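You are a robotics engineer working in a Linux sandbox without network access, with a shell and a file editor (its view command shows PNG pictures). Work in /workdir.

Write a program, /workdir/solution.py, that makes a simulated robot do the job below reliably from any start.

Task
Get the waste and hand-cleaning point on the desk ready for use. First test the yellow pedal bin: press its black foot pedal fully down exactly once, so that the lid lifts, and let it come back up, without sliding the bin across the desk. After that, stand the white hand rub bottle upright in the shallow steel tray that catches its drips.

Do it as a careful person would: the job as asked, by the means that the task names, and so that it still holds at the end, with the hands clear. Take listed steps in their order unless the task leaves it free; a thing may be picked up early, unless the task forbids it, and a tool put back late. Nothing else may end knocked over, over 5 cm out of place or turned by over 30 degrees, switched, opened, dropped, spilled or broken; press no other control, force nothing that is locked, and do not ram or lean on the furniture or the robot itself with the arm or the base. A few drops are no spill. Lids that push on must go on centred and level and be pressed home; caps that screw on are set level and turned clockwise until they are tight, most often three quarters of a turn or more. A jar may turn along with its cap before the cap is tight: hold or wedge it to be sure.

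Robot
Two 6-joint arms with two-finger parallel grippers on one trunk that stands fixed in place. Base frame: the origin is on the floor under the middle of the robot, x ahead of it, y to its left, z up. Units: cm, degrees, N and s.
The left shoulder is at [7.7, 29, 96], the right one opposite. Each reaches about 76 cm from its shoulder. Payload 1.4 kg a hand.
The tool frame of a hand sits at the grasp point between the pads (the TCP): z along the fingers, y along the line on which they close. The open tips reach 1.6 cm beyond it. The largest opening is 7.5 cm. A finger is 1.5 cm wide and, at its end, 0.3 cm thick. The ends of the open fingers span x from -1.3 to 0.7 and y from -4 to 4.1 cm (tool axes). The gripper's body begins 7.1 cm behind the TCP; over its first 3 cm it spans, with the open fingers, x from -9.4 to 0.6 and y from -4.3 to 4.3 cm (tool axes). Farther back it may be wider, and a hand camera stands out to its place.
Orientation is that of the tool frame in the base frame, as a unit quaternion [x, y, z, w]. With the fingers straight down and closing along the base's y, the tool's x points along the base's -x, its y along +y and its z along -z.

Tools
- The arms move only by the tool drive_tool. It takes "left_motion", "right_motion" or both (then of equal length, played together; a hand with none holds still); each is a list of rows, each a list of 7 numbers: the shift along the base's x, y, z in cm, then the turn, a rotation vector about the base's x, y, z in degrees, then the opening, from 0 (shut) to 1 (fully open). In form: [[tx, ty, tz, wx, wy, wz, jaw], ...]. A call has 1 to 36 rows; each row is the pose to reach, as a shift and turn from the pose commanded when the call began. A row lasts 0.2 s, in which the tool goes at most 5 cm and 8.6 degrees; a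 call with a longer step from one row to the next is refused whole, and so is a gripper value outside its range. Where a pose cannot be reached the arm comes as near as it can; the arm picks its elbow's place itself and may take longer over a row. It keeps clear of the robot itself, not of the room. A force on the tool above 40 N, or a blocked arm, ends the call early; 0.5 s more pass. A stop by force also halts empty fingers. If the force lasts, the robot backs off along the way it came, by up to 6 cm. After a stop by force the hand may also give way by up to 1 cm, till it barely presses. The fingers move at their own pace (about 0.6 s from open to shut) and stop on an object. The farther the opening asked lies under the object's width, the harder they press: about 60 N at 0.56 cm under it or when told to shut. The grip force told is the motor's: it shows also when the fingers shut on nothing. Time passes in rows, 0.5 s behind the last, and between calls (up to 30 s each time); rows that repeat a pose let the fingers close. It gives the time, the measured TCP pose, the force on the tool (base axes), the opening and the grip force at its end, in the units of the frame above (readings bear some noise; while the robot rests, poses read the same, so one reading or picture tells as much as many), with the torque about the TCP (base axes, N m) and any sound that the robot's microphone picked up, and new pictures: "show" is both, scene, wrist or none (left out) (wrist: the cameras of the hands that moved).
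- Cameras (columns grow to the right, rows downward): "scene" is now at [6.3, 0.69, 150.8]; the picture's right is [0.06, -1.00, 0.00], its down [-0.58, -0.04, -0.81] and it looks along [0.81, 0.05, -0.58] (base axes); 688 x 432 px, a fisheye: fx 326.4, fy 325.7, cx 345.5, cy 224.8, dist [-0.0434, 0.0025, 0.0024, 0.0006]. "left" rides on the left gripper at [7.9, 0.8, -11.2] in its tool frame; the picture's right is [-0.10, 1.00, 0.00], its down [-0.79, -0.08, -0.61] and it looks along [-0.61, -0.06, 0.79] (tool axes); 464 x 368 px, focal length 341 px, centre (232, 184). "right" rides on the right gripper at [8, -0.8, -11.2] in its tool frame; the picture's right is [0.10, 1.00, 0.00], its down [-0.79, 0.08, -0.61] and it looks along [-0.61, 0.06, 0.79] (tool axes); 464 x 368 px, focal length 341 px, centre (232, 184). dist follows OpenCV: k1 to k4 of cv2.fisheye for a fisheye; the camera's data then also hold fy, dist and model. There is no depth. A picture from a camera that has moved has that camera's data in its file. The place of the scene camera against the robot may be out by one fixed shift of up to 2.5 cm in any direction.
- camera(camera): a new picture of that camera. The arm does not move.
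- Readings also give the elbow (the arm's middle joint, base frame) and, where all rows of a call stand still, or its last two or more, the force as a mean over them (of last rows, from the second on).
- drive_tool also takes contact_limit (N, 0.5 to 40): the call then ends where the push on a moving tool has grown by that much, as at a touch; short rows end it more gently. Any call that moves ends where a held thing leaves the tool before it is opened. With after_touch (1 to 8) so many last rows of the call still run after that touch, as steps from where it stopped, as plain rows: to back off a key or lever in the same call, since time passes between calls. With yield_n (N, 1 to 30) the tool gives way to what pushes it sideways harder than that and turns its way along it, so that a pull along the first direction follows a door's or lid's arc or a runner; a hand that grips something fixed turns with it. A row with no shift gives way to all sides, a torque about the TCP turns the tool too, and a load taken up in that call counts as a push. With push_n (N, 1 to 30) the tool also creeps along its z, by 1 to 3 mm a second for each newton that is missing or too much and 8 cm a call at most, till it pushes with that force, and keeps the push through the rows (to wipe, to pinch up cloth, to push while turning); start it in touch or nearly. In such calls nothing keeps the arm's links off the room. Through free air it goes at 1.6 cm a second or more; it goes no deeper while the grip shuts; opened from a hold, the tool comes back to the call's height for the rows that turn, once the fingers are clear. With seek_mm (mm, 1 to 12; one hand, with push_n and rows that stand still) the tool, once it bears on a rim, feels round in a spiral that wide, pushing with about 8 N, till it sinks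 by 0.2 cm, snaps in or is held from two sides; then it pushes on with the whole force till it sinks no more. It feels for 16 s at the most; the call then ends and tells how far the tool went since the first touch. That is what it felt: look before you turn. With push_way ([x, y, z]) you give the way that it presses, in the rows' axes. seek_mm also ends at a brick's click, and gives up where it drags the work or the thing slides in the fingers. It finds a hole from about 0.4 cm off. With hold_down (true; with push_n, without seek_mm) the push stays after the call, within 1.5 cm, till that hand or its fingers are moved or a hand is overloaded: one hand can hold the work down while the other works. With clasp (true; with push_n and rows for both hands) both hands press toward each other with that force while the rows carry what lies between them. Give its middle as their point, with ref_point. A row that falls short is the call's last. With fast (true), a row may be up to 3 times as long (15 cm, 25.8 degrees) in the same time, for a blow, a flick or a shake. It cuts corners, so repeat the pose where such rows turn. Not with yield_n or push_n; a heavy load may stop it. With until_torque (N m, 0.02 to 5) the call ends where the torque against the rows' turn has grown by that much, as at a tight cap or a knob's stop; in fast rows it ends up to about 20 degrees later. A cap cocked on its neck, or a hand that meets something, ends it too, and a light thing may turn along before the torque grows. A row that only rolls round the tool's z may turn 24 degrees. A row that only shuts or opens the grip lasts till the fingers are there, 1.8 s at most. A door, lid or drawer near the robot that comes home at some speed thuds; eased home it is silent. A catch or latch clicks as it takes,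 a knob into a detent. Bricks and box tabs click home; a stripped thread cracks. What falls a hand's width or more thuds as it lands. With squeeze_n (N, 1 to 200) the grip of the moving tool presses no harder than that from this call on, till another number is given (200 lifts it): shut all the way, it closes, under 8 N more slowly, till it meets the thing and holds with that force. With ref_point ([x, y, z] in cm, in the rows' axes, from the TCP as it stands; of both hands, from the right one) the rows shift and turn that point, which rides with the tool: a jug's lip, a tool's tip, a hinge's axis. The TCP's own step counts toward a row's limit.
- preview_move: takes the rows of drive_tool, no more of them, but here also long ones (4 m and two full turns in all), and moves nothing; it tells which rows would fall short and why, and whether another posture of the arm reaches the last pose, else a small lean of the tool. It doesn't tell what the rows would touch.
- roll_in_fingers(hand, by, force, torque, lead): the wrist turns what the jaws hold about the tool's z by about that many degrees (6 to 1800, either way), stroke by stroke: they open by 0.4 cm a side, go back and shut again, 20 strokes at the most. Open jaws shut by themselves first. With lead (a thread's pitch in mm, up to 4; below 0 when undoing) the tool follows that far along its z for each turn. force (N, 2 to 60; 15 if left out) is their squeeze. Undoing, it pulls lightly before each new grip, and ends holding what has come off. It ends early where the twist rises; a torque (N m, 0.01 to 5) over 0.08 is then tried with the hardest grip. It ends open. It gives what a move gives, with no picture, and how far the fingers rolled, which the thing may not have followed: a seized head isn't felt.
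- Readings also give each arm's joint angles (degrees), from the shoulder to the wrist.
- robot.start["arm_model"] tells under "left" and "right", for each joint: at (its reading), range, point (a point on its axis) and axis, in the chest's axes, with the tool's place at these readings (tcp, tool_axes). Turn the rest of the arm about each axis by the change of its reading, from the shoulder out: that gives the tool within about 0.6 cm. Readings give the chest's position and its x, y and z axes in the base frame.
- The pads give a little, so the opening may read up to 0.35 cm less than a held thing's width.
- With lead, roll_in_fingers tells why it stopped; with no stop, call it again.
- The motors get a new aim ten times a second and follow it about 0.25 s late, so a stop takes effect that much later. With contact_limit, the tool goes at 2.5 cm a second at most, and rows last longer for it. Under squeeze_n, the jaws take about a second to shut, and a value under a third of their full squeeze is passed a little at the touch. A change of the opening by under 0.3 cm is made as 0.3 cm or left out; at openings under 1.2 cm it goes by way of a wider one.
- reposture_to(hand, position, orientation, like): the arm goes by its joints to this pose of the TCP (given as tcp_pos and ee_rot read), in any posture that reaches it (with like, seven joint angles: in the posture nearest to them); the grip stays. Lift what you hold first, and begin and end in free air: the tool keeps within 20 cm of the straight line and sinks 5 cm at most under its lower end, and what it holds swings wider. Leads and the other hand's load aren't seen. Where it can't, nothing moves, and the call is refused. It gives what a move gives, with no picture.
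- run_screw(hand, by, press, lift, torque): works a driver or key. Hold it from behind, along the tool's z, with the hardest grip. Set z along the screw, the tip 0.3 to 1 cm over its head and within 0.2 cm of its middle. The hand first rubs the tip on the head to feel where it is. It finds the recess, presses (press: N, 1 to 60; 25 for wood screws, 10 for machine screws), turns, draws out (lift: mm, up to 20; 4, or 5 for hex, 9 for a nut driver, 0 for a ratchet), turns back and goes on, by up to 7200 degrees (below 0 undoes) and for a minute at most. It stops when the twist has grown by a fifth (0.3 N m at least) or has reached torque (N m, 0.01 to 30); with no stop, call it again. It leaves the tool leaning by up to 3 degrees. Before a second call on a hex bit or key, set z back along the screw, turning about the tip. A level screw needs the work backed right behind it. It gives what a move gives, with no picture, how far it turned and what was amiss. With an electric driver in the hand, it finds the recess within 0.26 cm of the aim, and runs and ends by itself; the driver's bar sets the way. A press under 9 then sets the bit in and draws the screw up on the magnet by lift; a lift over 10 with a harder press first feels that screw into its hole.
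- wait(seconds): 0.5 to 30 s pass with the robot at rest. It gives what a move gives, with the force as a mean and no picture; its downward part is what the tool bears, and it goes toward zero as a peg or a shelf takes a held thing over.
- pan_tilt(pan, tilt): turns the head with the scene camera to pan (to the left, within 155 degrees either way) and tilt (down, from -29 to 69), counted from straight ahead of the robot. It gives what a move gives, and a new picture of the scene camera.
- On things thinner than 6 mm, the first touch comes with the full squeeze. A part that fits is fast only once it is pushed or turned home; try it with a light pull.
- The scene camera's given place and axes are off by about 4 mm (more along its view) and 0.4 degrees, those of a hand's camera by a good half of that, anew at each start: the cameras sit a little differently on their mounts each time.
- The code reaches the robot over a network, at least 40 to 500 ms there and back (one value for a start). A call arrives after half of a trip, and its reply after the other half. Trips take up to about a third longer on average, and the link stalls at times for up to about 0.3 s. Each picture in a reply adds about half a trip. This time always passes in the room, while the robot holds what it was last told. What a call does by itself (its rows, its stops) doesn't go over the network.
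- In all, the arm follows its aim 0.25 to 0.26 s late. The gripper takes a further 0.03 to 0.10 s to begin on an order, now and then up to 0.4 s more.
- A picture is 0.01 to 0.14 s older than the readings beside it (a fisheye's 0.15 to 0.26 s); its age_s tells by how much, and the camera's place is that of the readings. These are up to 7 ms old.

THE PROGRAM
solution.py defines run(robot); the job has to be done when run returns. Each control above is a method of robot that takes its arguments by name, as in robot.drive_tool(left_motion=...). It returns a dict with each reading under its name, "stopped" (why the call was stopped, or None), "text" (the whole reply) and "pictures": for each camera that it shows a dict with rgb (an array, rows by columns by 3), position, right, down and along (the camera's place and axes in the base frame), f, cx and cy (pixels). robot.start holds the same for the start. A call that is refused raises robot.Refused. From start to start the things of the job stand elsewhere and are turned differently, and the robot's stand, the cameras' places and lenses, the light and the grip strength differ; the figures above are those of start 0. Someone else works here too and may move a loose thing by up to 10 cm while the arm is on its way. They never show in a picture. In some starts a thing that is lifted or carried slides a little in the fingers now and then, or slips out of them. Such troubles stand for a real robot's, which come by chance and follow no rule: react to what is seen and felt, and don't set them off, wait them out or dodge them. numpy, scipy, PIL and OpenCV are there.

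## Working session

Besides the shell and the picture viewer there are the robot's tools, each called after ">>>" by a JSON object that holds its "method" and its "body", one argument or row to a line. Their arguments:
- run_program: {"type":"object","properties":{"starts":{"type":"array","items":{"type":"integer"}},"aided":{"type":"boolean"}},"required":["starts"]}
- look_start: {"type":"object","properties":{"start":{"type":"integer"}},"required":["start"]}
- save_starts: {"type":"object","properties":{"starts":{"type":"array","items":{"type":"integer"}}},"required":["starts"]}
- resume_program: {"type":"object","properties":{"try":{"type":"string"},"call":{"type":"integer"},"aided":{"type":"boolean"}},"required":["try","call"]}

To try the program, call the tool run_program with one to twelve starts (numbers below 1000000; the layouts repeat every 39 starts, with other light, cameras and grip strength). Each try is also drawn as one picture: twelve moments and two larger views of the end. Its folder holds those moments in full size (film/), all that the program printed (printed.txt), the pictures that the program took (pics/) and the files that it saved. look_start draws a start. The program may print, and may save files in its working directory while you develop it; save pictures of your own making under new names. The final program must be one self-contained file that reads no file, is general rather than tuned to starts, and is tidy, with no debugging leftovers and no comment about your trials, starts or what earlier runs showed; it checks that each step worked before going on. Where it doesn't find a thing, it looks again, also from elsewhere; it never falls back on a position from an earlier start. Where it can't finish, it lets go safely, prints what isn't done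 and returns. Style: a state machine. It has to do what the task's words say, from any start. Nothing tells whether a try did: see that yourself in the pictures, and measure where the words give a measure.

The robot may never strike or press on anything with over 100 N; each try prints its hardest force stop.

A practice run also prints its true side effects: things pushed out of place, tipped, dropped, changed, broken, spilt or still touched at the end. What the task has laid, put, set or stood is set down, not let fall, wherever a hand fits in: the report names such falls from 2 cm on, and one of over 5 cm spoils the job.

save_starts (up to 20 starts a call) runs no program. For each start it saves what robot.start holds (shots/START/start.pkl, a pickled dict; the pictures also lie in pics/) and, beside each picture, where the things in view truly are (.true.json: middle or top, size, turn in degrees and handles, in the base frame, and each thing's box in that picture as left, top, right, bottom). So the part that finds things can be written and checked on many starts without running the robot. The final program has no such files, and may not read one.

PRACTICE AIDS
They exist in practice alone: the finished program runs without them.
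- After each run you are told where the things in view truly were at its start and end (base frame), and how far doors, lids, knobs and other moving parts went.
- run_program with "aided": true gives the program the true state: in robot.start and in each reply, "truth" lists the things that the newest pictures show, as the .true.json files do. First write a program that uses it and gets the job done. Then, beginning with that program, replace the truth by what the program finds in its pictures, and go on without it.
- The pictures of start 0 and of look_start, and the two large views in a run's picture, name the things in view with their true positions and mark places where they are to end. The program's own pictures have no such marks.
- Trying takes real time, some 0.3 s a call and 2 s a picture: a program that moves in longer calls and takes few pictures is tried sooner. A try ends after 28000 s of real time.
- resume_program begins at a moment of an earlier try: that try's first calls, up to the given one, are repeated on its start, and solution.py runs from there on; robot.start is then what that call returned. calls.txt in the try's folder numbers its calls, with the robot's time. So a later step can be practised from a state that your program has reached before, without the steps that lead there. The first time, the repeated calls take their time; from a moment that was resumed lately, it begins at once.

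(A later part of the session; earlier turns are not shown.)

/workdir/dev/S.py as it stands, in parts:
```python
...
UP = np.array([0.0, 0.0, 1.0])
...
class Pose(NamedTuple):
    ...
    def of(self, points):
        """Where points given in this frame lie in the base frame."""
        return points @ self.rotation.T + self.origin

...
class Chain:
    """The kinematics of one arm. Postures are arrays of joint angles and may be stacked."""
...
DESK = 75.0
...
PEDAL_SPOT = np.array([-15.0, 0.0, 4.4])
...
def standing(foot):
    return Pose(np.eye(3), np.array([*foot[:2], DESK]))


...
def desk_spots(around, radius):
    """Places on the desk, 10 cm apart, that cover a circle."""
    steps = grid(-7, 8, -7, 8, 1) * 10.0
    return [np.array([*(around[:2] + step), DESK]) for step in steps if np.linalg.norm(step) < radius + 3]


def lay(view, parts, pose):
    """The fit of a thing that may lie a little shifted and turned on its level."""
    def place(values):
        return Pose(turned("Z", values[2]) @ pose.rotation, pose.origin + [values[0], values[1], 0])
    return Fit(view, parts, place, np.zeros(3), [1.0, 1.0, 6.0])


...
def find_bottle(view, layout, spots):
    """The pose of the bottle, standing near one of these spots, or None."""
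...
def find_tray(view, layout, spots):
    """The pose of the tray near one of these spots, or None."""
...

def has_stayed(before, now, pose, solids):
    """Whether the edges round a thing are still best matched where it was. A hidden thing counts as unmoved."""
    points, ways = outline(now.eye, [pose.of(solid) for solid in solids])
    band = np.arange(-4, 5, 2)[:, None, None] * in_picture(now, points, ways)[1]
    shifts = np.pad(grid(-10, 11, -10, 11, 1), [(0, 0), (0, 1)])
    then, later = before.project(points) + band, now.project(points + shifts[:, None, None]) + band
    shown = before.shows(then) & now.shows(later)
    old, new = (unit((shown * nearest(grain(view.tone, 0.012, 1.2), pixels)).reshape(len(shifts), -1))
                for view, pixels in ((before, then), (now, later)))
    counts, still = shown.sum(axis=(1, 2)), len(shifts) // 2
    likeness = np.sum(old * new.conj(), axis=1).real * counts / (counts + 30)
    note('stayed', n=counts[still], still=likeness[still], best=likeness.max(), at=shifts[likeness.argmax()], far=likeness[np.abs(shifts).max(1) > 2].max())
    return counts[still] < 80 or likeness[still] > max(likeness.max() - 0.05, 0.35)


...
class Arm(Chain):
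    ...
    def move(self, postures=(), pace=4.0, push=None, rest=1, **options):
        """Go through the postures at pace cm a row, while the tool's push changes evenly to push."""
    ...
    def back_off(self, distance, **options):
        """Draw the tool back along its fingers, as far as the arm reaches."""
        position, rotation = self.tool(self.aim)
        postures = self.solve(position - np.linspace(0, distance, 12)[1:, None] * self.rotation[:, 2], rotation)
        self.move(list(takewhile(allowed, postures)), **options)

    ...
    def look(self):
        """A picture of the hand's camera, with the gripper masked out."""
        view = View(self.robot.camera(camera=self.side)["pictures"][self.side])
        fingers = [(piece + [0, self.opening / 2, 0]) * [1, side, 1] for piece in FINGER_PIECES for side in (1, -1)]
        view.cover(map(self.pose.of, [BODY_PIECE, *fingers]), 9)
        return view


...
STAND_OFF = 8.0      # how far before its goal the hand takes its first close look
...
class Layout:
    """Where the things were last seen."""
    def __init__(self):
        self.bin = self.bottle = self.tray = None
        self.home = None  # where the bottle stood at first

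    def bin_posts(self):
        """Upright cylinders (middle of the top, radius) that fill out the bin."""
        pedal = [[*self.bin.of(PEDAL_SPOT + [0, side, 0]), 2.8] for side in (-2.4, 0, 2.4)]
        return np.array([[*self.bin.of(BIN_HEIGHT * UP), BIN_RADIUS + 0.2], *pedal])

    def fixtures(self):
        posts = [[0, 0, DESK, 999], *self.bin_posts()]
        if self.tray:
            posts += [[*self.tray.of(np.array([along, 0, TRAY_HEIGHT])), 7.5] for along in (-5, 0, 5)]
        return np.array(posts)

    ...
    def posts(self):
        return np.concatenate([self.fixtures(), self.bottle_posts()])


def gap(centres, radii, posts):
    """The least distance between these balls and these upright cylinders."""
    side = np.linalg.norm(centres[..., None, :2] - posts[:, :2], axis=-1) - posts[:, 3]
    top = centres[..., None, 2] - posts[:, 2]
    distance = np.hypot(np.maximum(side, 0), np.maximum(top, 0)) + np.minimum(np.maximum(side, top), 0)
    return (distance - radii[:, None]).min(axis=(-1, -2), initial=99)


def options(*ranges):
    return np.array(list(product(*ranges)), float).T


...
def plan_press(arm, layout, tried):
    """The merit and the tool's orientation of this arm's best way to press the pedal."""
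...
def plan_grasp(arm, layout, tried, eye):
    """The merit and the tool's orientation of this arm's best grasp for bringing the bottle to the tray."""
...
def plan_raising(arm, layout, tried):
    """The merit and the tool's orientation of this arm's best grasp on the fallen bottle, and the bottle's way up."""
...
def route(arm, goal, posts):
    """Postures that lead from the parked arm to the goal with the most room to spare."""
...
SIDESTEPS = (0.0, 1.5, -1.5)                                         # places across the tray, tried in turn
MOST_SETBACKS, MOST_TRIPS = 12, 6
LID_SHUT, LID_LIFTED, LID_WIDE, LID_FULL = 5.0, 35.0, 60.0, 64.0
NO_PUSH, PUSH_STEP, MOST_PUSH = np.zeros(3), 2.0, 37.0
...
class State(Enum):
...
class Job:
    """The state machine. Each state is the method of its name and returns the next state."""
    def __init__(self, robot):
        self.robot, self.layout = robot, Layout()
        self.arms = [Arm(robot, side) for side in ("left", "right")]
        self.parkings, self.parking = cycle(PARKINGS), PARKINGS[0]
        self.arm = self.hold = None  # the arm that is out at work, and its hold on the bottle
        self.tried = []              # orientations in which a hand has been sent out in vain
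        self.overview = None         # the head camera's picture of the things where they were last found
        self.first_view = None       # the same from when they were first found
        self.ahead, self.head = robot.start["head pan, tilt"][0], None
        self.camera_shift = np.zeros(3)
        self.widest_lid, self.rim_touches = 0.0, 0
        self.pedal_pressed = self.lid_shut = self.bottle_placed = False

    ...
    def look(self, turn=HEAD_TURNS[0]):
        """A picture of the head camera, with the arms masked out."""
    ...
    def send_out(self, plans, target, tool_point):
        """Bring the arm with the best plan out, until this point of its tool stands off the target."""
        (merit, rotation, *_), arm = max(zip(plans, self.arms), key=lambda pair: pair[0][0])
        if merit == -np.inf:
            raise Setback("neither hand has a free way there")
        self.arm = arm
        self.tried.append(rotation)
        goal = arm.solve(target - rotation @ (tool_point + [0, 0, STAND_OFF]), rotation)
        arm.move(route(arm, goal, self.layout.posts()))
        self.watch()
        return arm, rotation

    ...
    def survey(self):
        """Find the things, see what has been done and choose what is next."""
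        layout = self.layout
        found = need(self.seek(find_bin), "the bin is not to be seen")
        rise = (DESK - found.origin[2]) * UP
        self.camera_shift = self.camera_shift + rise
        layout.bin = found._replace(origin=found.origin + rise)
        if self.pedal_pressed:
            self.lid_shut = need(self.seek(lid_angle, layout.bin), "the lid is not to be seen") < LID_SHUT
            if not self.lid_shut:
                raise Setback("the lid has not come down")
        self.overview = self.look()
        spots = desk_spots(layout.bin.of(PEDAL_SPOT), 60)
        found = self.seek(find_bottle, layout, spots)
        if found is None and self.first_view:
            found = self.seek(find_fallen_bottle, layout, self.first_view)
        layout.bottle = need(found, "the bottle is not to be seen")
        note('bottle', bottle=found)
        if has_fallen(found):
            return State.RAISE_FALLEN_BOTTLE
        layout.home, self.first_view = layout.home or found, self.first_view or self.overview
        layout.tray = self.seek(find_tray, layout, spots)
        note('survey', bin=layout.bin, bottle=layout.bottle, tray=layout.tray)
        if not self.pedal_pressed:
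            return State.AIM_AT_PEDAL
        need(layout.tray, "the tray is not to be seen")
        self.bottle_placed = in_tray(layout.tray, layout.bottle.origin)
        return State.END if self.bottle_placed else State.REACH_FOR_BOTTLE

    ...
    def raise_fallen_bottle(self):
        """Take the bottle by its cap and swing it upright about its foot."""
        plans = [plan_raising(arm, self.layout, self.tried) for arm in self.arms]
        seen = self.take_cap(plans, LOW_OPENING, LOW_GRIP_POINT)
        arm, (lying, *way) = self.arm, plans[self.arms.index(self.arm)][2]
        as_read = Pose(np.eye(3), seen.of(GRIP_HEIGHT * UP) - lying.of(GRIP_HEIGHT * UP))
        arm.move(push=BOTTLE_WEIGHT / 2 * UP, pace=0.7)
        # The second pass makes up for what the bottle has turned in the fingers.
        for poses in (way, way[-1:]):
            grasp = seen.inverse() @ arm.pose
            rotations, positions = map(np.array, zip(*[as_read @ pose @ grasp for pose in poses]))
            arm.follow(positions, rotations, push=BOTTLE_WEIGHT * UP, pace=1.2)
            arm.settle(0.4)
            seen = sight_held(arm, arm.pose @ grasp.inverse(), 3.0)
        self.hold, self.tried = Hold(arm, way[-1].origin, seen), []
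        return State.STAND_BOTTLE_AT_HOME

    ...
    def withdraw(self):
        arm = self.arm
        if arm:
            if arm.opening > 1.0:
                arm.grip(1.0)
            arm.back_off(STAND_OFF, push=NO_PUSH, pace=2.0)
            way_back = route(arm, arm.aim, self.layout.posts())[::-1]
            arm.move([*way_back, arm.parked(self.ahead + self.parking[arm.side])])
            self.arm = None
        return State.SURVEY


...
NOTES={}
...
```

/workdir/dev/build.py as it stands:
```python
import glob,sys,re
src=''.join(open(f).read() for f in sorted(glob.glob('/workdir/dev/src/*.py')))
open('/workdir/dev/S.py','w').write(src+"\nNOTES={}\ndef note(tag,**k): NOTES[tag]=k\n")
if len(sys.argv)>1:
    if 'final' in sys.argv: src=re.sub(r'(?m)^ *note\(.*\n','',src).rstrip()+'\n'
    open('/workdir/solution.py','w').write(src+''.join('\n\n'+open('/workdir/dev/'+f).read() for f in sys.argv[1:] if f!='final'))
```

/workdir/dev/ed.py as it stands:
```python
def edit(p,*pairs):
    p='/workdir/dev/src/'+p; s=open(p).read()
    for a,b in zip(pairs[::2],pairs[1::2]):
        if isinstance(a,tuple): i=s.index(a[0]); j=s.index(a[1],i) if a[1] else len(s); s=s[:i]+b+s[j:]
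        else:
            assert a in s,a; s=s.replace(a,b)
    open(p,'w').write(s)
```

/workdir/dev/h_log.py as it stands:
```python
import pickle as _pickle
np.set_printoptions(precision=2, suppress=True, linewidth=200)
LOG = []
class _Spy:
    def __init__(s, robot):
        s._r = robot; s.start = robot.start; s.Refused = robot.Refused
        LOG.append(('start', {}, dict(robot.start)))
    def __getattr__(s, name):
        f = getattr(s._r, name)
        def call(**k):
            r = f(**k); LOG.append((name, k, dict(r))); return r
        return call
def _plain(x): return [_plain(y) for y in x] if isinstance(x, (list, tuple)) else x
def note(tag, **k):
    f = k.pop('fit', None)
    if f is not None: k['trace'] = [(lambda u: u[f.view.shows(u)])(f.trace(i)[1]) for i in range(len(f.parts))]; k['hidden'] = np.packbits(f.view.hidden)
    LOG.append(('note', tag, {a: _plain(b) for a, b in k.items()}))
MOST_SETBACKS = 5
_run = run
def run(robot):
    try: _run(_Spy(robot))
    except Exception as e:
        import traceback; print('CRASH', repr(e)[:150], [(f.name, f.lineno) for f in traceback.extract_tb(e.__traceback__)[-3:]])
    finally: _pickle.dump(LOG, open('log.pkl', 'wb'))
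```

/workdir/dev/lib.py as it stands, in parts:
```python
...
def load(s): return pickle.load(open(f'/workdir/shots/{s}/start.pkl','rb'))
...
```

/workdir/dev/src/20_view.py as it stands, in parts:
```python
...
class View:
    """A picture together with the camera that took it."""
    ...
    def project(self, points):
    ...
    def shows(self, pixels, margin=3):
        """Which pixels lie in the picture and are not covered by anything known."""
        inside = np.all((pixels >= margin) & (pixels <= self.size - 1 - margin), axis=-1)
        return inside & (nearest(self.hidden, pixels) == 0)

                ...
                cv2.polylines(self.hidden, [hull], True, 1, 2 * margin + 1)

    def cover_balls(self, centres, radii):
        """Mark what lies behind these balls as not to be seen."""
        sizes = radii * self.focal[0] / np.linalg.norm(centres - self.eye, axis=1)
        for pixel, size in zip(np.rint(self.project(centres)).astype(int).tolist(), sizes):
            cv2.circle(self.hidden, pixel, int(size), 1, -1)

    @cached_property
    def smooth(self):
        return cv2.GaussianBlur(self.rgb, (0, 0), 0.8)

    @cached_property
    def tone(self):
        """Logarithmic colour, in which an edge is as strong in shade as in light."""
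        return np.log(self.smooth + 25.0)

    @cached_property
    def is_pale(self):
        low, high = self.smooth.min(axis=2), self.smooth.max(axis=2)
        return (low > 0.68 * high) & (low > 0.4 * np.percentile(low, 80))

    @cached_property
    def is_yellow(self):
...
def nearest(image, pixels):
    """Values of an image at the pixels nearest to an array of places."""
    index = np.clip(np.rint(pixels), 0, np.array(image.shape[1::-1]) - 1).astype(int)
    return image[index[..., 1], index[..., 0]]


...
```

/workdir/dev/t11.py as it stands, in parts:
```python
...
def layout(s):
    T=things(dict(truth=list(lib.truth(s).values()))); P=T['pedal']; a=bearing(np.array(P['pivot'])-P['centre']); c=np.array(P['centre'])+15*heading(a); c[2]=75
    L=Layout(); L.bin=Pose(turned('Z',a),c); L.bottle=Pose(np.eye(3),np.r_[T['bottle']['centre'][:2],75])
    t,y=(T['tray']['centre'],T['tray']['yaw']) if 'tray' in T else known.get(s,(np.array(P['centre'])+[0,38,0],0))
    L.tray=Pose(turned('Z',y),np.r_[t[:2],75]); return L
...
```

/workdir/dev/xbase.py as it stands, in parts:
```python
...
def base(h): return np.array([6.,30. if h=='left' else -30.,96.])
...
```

```bash
cd /workdir/dev && python3 - <<'E'
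from ed import edit
edit('20_view.py','''    @cached_property
    def yellow(self):
''','''    @cached_property
    def is_wood(self):
        red, green, blue = np.moveaxis(self.smooth, -1, 0)
        return (red > 1.3 * blue) & (red > 1.1 * green) & (green < 2 * blue + 10) & (red > 35)

    @cached_property
    def yellow(self):
''')
edit('30_things.py','''def has_stayed(''','''def find_panelling(view):
    """Upright cylinders (middle of the top, radius) round the wooden panelling that rises from the desk."""
    feet = np.stack(np.broadcast_arrays(*np.mgrid[0:96:3.0, -108:108:3.0], DESK), axis=-1)
    pixels = view.project(feet[..., None, :] + np.arange(0.5, 36, 0.5)[:, None] * UP)
    inside = ndimage.binary_opening(np.all(nearest(view.is_wood, pixels) & view.shows(pixels), axis=-1))
    border = feet[inside & ~ndimage.binary_erosion(inside, border_value=1)]
    return np.column_stack([border + 100 * UP, np.full(len(border), 3.0)])


def has_stayed(''')
edit('50_plan.py','''        self.home = None  # where the bottle stood at first
''','''        self.home = None  # where the bottle stood at first
        self.panelling = []
''','posts = [[0, 0, DESK, 999], *self.bin_posts()]','posts = [[0, 0, DESK, 999], *self.bin_posts(), *self.panelling]',
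('    side = np.linalg.norm(centres[..., None, :2]','def options'),'''    least, (x, y, z) = 99.0, np.moveaxis(centres, -1, 0).copy()
    for post in posts:
        side, top = np.sqrt((x - post[0]) ** 2 + (y - post[1]) ** 2) - post[3], z - post[2]
        distance = np.where(np.minimum(side, top) > 0, np.sqrt(side ** 2 + top ** 2), np.maximum(side, top))
        least = np.minimum(least, (distance - radii).min(axis=-1, initial=99))
    return least


''')
edit('60_job.py','MOST_SETBACKS, MOST_TRIPS = 12, 6','MOST_SETBACKS, MOST_TRIPS, MOST_RAISINGS = 12, 6, 4',
'''        self.overview = self.look()
        spots''','''        self.overview = self.look()
        layout.panelling = find_panelling(self.overview)
        spots''',
'''            return State.RAISE_FALLEN_BOTTLE
''','''            return State.RAISE_FALLEN_BOTTLE if self.raisings < MOST_RAISINGS else State.END
''',
'''        plans = [plan_raising(''','''        self.raisings += 1
        plans = [plan_raising(''',
'self.widest_lid, self.rim_touches = 0.0, 0','self.widest_lid, self.rim_touches, self.raisings = 0.0, 0, 0',
'''        self.tried = []              #''','''        self.arrived = False         # whether that arm has got to its work
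        self.tried = []              #''',
'''        self.arm = arm
''','''        self.arm, self.arrived = arm, False
''','''        arm.move(route(arm, goal, self.layout.posts()))
''','''        arm.move(route(arm, goal, self.layout.posts()))
        self.arrived = True
''','''            arm.back_off(STAND_OFF, push=NO_PUSH, pace=2.0)
''','''            if self.arrived:
                arm.back_off(STAND_OFF, push=NO_PUSH, pace=2.0)
''')
E
python3 build.py; cat > t59.py <<'E'
import S,pickle,numpy as np,time
from S import *
from lib import load
from multiprocessing import Pool
def one(d):
    s=d['start']; v=lambda:View(d['pics'][0],d['shift']); lay=Layout(); lay.bin=Pose(*d['bin']); spots=desk_spots(lay.bin.of(PEDAL_SPOT),60)
    lay.bottle=find_bottle(v(),lay,spots) or find_bottle(View(d['pics'][1],d['shift']),lay,spots); lay.tray=find_tray(v(),lay,spots); ts=sorted([x[0] for x in S.NOTES['scan']['fits']])[-1]
    P=find_panelling(v()); arms=[Chain(load(s%39),k) for k in('left','right')]; out=[]
    for lay.panelling in ([],P):
        t=time.time(); a=[plan_press(x,lay,[]) for x in arms]+([plan_grasp(x,lay,[],v().eye) for x in arms] if lay.tray else []); out.append([m for m,_ in a]); t=time.time()-t
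    near=np.linalg.norm(P[:,:2]-arms[0].base[:2],axis=1).min(initial=999)
    return s,len(P),near,np.linalg.norm(P[:,:2]-lay.tray.origin[:2],axis=1).min(initial=999) if lay.tray else -1,np.allclose(out[0],out[1]),t,np.linalg.norm(P[:,:2]-lay.bin.origin[:2],axis=1).min(initial=999),ts
with Pool(2) as P: R=P.map(one,pickle.load(open('stand.pkl','rb')))
for k,n in ((1,'count'),(2,'to shoulder'),(3,'to tray'),(6,'to bin'),(7,'tray score')): print(n,['%d/%d:%.3g'%(r[0],r[0]%39,r[k]) for r in sorted(R,key=lambda r:r[k])[:10]],max(r[k] for r in R))
print('changed',[r[0] for r in R if not r[4]],'t',np.mean([r[5] for r in R]))
E
time python3 t59.py
```

```text
multiprocessing.pool.RemoteTraceback: 
"""
Traceback (most recent call last):
  File "/workdir/dev/t59.py", line 10, in one
    t=time.time(); a=[plan_press(x,lay,[]) for x in arms]+([plan_grasp(x,lay,[],v().eye) for x in arms] if lay.tray else []); out.append([m for m,_ in a]); t=time.time()-t
                      ~~~~~~~~~~^^^^^^^^^^
  File "/workdir/dev/S.py", line 957, in plan_press
    strain = np.linalg.norm(arm.give(down, -20 * UP)[:, 3:], axis=1)
                            ^^^^^^^^
AttributeError: 'Chain' object has no attribute 'give'
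"""

The above exception was the direct cause of the following exception:

Traceback (most recent call last):
  File "/workdir/dev/t59.py", line 13, in <module>
    with Pool(2) as P: R=P.map(one,pickle.load(open('stand.pkl','rb')))
                         ~~~~~^^^^^^^^^^^^^^^^^^^^^^^^^^^^^^^^^^^^^^^^^
AttributeError: 'Chain' object has no attribute 'give'

real	0m17.609s
user	0m33.767s
sys	0m0.726s
```

```bash
cd /workdir/dev && sed -i "s/Chain(load(s%39),k)/Arm(type('R',(),dict(start=load(s%39))),k)/" t59.py && time python3 t59.py 2>&1 | tail -8
```

```text
count ['47/8:0', '86/8:0', '103/25:0', '1139/8:0', '1156/25:0', '8/8:0', '25/25:0', '1178/8:0', '5/5:11', '44/5:12'] 35
to shoulder ['118/1:49.2', '116/38:49.7', '40/1:49.9', '79/1:49.9', '101/23:49.9', '1154/23:49.9', '1158/27:51.6', '100/22:51.6', '1132/1:51.6', '1171/1:51.6'] 999.0
to tray ['6/6:19.7', '84/6:19.9', '1163/32:20.2', '1124/32:20.3', '1137/6:20.5', '110/32:20.5', '1176/6:20.7', '96/18:23.2', '1149/18:23.4', '18/18:23.5'] 999.0
to bin ['1149/18:63.7', '96/18:63.7', '18/18:64', '84/6:65.5', '110/32:65.7', '1188/18:65.8', '1124/32:65.8', '1163/32:65.9', '1128/36:66', '1167/36:66.1'] 999.0
tray score ['93/15:0.418', '1163/32:0.428', '1185/15:0.43', '110/32:0.446', '1146/15:0.459', '1140/9:0.464', '1171/1:0.466', '6/6:0.467', '1124/32:0.478', '1132/1:0.479'] 0.7700934142613582
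changed [] t 0.3798941754632526
real	5m51.148s
user	11m30.072s
sys	0m3.249s
```

```bash
cd /workdir/dev; cat > t60.py <<'E'
import S,pickle,numpy as np,time
from S import *
np.set_printoptions(precision=0,suppress=True)
D=pickle.load(open('fallen.pkl','rb')); J=[(d,i) for d in D for i in ((0,3) if len(d['new'])>1 else (0,))]; R=pickle.load(open('fall_new.pkl','rb'))
for (d,i),(n,s,f,_) in zip(J,R):
    if i or not f: continue
    lay=Layout(); lay.bin,lay.tray,lay.bottle=Pose(*d['bin']),Pose(*d['tray']),Pose(*f); lay.panelling=find_panelling(View(d['new'][0],d['shift']))
    o=[]
    for k in('left','right'):
        c=Chain(d['start'],k); m=plan_raising(c,lay,[])[0]; o.append((m,k[0],np.array(S.NOTES['raise plan '+k]['way']).tolist(),round(np.linalg.norm((lay.bottle.of(17.7*UP)-c.base)[:2]))))
    b=max(o); print(n,'%.1f'%b[0],b[1],'r',min(x[3] for x in o),end=' | ')
E
python3 t60.py
```

```text
034_0.0 -inf r r 75 | 035_2.0 7.8 l r 45 | 035_5.0 1.2 r r 62 | 035_7.0 8.5 l r 50 | 035_13.0 7.0 l r 47 | 035_16.0 7.6 l r 55 | 035_24.0 5.9 r r 60 | 035_26.0 8.7 l r 48 | 035_29.0 7.1 l r 58 | 035_35.0 -inf r r 79 | 036_13.0 7.2 l r 47 | 036_24.0 6.6 r r 58 | 037_5.0 -inf r r 65 | 037_7.0 8.5 l r 49 | 037_8.0 9.0 l r 39 | 037_11.0 3.4 r r 53 | 037_17.0 7.2 l r 50 | 037_26.0 8.7 l r 48 | 037_29.0 7.6 l r 57 | 038_6.0 -inf r r 72 | 038_12.0 -inf r r 69 | 038_18.0 -inf r r 75 | 038_24.0 6.1 r r 60 | 038_25.0 8.2 l r 49 | 039_33.0 -inf r r 73 | 041_1182.0 3.9 l r 65 | 032_1155.0 5.9 r r 60 | 
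```

```bash
cd /workdir/dev && python3 build.py h_log.py
```

```text
(no output)
```

>>> {"method": "run_program", "body": {
  "starts": [1182,1155],
  "aided": true
}}

```text
start 1182: the program ran to its end; ended at 123 s after 84 calls; force stops 0; side effects: none; picture: runs/043_start1182/film.png
truly, at the start (base frame, cm): soiled waste bin pedal middle [60.4, -19.7, 78.9], turned to -0.0 degrees (shut 0.0, open 6.0); hand rub bottle middle [65.0, 6.2, 84.5], turned 107.0 degrees
truly, at the end (base frame, cm): soiled waste bin pedal middle [60.4, -19.7, 78.9], turned to -0.0 degrees (shut 0.0, open 6.0); hand rub bottle middle [70.4, 22.1, 84.9], turned 113.0 degrees
truly, parts that move: soiled waste bin pedal turns from 0 (shut) to 6 (open) degrees: -0 at the start, -0 to 6.5 on the way, -0 at the end; soiled waste bin lid turns from 0 (shut) to 94 (open) degrees: -0 at the start, -0 to 23.6 on the way, -0 at the end; desk phone zero key slides from 0 (shut) to 2 (open) mm: -0 at the start, -0 to -0 on the way, -0 at the end; desk phone nine key slides from 0 (shut) to 2 (open) mm: -0 at the start, -0 to -0 on the way, -0 at the end

start 1155: the program ran to its end; ended at 137 s after 82 calls; force stops 0; side effects: none; picture: runs/043_start1155/film.png
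truly, at the start (base frame, cm): soiled waste bin pedal middle [64.4, -26.4, 78.9], turned to -0.0 degrees (shut 0.0, open 6.0); hand rub bottle middle [61.5, -12.8, 84.5], turned 35.0 degrees; instrument tray top [67.5, 11.2, 75.3], turned 177.0 degrees
truly, at the end (base frame, cm): soiled waste bin pedal middle [64.4, -26.4, 78.9], turned to -0.0 degrees (shut 0.0, open 6.0); hand rub bottle middle [67.9, 11.4, 84.9], turned 57.0 degrees; instrument tray top [67.5, 11.2, 75.3], turned 177.0 degrees
truly, parts that move: soiled waste bin pedal turns from 0 (shut) to 6 (open) degrees: -0 at the start, -0 to 6.5 on the way, -0 at the end; soiled waste bin lid turns from 0 (shut) to 94 (open) degrees: -0 at the start, -0 to 22.4 on the way, -0 at the end
```

```bash
cd /workdir/dev && python3 - <<'E'
import pickle,base64,zlib,cv2
d=[d for d in pickle.load(open('fallen.pkl','rb')) if '1182' in d['run']][0]
d=dict(d); d.pop('new'); d['old']=dict(d['old']); d['old']['rgb']=cv2.imencode('.jpg',d['old']['rgb'],[1,97])[1]
open('h_resume.py','w').write('''
import base64 as _b
_d=_pickle.loads(_b.b64decode(%r)); _d['old']['rgb']=cv2.imdecode(_d['old']['rgb'],1)
_init=Job.__init__
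def _init2(self,robot):
    robot.start={**_d['start'],**robot.start}
    _init(self,robot); self.pedal_pressed,self.widest_lid=True,68.0
    self.first_view=View(_d['old'],_d['shift']); L=self.layout
    L.home,L.tray=Pose(*_d['bottle']),Pose(*_d['tray']); L.bottle=standing(L.tray.origin)
Job.__init__=_init2
'''%base64.b64encode(pickle.dumps(d)))
E
python3 build.py h_log.py h_resume.py
```

```text
(no output)
```

>>> {"method": "resume_program", "body": {
  "try": "041_start1182",
  "call": 64,
  "aided": true
}}

```text
start 1182: the program ran to its end; ended at 250 s after 84 calls; force stops 0; side effects: counter rub tipped; counter rub was dropped, not set down; hand rub bottle was let fall 8 cm into its place; picture: runs/044_start1182/film.png
truly, at the start (base frame, cm): soiled waste bin pedal middle [60.4, -19.7, 78.9], turned to -0.0 degrees (shut 0.0, open 6.0); hand rub bottle middle [65.0, 6.2, 84.5], turned 107.0 degrees
truly, at the end (base frame, cm): soiled waste bin pedal middle [60.4, -19.7, 78.9], turned to -0.0 degrees (shut 0.0, open 6.0); hand rub bottle middle [70.1, 26.2, 78.8], turned 170.0 degrees
truly, parts that move: soiled waste bin pedal turns from 0 (shut) to 6 (open) degrees: -0 at the start, -0 to 6.5 on the way, -0 at the end; soiled waste bin lid turns from 0 (shut) to 94 (open) degrees: -0 at the start, -0 to 19.3 on the way, -0 at the end; desk phone zero key slides from 0 (shut) to 2 (open) mm: -0 at the start, -0 to -0 on the way, -0 at the end; desk phone nine key slides from 0 (shut) to 2 (open) mm: -0 at the start, -0 to -0 on the way, -0 at the end; wall spot switch turns from -9 (shut) to 9 (open) degrees: 9 at the start, 9 to 9 on the way, 9 at the end
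RAISE_FALLEN_BOTTLE: the hand does not see the bottle
RAISE_FALLEN_BOTTLE: the hand does not see the bottle
RAISE_FALLEN_BOTTLE: the hand does not see the bottle
RAISE_FALLEN_BOTTLE: the hand does not see the bottle
Not done: the bottle was not seen standing in the tray.
```

```bash
cd /workdir/dev && python3 tl.py 044_start1182 RAISE WITHD | cut -c1-150 | grep -v stayed | head -60; python3 show.py 044_start1182 cap 4 0.7
```

```text
== 044_start1182
RAISE_FALLEN_BOTTLE
      raise plan left 2.52 [-40.   8.  40.   0.] 1.13 200 90.75
      raise plan right -inf [-60.  -8. -60.   0.] nan 0 98.07
  128.3 [65.9 34.8 84.8] p49.2 [-7 -2  1] 7.49 
    scene -0.0 [70.1, 26.2, 78.8] 90
  130.7 [65.9 34.8 84.8] p49.2 [-2 -1  0] 5.4 
    left -0.0 [70.1, 26.2, 78.8] 90
      cap 0.52 [0.5] [-1.3  0.5  6.   0.7 -0.8]
  132.6 [66.6 34.8 88.3] p49.3 [-5  0  0] 5.4 
  133.6 [66.6 35.1 87.8] p49.4 [-5 -2  0] 5.4 
    left -0.0 [70.1, 26.2, 78.8] 90
      cap 0.44 [0.4] [-0.9 -0.3  2.4  1.2 -0.5]
RAISE_FALLEN_BOTTLE
      raise plan left 0.67 [-40.   8.  40.   0.] 1.17 203 90.78
      raise plan right -inf [-60.  -8. -60.   0.] nan 0 98.15
  161.2 [66.  35.1 84.4] p49.2 [-9 -3  1] 7.49 
    scene -0.0 [70.1, 26.2, 78.8] 90
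  163.6 [65.8 35.  84.4] p49.4 [-7 -2  0] 5.4 
    left -0.0 [70.1, 26.2, 78.8] 90
      cap 0.54 [0.5] [-1.8  0.5  6.2  1.3 -1.9]
  165.6 [66.  35.  87.1] p50.4 [ 0  0 -1] 5.4 
  166.8 [66.  35.3 88.1] p50.0 [ 0  0 -3] 5.4 
    left -0.0 [70.1, 26.2, 78.8] 90
      cap 0.46 [0.5] [-1.5  0.1  3.3  0.6 -1.9]
RAISE_FALLEN_BOTTLE
      raise plan left -2.01 [-40.   0.  40.   0.] 1.0 202 90.72
      raise plan right -inf [-60.  -8. -60.   0.] nan 0 97.94
  193.3 [66.  34.3 85.2] p49.4 [-8 -2  0] 7.49 
    scene -0.0 [70.1, 26.2, 78.8] 90
  195.6 [66.1 34.3 85.3] p49.7 [-5 -1  0] 5.4 
    left -0.0 [70.1, 26.2, 78.8] 90
      cap 0.53 [0.5] [-0.8  0.7  5.9  4.  -1.5]
  197.5 [67.3 35.  88.6] p49.5 [-7 -3  0] 5.4 
  198.7 [67.2 34.9 88. ] p50.0 [-1 -1  1] 5.4 
  199.6 [67.1 35.  87.4] p50.4 [-4 -1  1] 5.4 
  200.8 [67.2 35.  87.4] p49.7 [4 0 0] 5.4 
    left -0.0 [70.1, 26.2, 78.8] 90
      cap 0.47 [0.5] [-1.5 -0.6  2.3 -1.3 -3.8]
RAISE_FALLEN_BOTTLE
      raise plan left -4.12 [-40.   0.  40.   0.] 0.96 200 90.74
      raise plan right -inf [-60.  -8. -60.   0.] nan 0 98.01
  228.1 [66.3 34.1 84.8] p48.8 [-8 -2  1] 7.49 
    scene -0.0 [70.1, 26.2, 78.8] 90
  230.4 [66.2 34.1 84.8] p49.2 [-6 -1  1] 5.4 
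    left -0.0 [70.1, 26.2, 78.8] 90
      cap 0.52 [0.6] [-1.3  0.6  5.4  0.7  1.6]
  232.1 [66.8 34.6 87.4] p49.7 [-7 -3  1] 5.4 
    left -0.0 [70.1, 26.2, 78.8] 90
      cap 0.5 [0.5] [-1.1 -0.7  2.7  3.  -4.3]
044_start1182 0.52 [0.5] [-1.3   0.48  6.03  0.67 -0.83]
044_start1182 0.44 [0.44] [-0.94 -0.29  2.38  1.22 -0.5 ]
044_start1182 0.54 [0.51] [-1.83  0.51  6.21  1.33 -1.88]
044_start1182 0.46 [0.48] [-1.48  0.09  3.33  0.63 -1.9 ]
044_start1182 0.53 [0.53] [-0.75  0.68  5.9   4.05 -1.49]
044_start1182 0.47 [0.5] [-1.5  -0.59  2.26 -1.28 -3.76]
044_start1182 0.52 [0.55] [-1.28  0.56  5.4   0.68  1.57]
044_start1182 0.5 [0.49] [-1.14 -0.68  2.67  3.03 -4.26]
```

View /workdir/view/z.png

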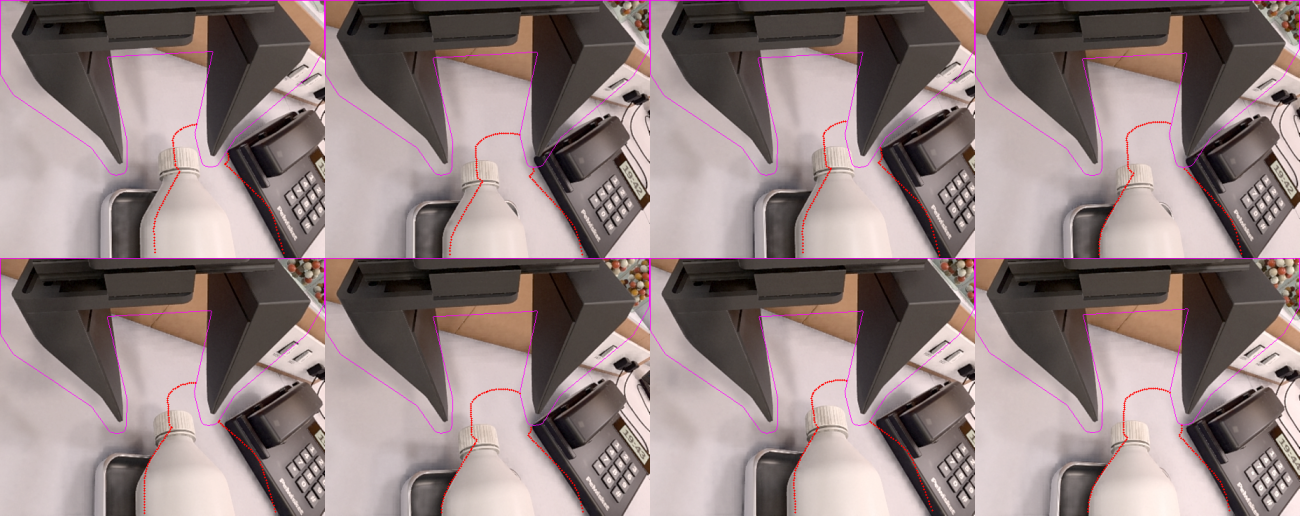

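```bash
cd /workdir; cp -r dev/src dev/src_bak6; ls dev; wc -l dev/src/*; grep -n "def " dev/src/30_things.py
```

```text
S.py
S_old.py
build.py
cands.pkl
cands2.pkl
e1.py
ed.py
fall_c.pkl
fall_d.pkl
fall_new.pkl
fallen.pkl
final_040.py
h_drop.py
h_fake.py
h_log.py
h_modes.py
h_press.py
h_resume.py
h_stop.py
kin0.py
lib.py
logs.py
lying.pkl
mk.sh
mont.py
shifts.pkl
show.py
sl.py
src
src_bak1
src_bak2
src_bak3
src_bak4
src_bak5
src_bak6
st.py
stand.pkl
stats.py
t1.py
t10.py
t11.py
t12.py
t13.py
t14.py
t15.py
t16.py
t17.py
t18.py
t19.py
t2.py
t20.py
t21.py
t22.py
t23.py
t24.py
t25.py
t26.py
t27.py
t28.py
t29.py
t3.py
t30.py
t31.py
t32.py
t33.py
t34.py
t35.py
t36.py
t37.py
t38.py
t39.py
t4.py
t40.py
t41.py
t42.py
t43.py
t44.py
t45.py
t46.py
t47.py
t48.py
t49.py
t5.py
t50.py
t51.py
t52.py
t53.py
t54.py
t55.py
t56.py
t57.py
t58.py
t59.py
t6.py
t60.py
t7.py
t8.py
t9.py
tl.py
vis.py
x1.py
x2.py
x3.py
x4.py
xbase.py
   73 dev/src/00_head.py
  107 dev/src/10_kin.py
  300 dev/src/20_view.py
  260 dev/src/30_things.py
  131 dev/src/40_arm.py
  172 dev/src/50_plan.py
  434 dev/src/60_job.py
 1477 total
32:def bin_merit(view, place, pixels):
39:    def rate(values):
51:def bin_parts(view, faint):
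57:def yellow_patch(view):
67:def find_bin(view):
74:    def place(values):
84:def lid_angle(view, bin_pose):
86:    def place(values):
99:def standing(foot):
103:def has_fallen(bottle):
107:def desk_spots(around, radius):
113:def lay(view, parts, pose):
115:    def place(values):
120:def edge_hits(view, parts, poses, grains, depth):
131:def confirm(view, parts, hits, last, grains, depth, shortlist=12):
143:def likeliest(hits, least):
149:def shading_match(view, feet):
160:def find_bottle(view, layout, spots):
173:def find_fallen_bottle(view, layout, first_view):
175:    def grains(blur):
183:def find_tray(view, layout, spots):
192:def find_panelling(view):
201:def has_stayed(before, now, pose, solids):
216:def displaced(pose, values, pivot):
222:def sight_pedal(view, tcp, bin_pose, expected, play):
224:    def place(values):
240:def sight_bottle(view, expected, play):
245:    def place(values):
```

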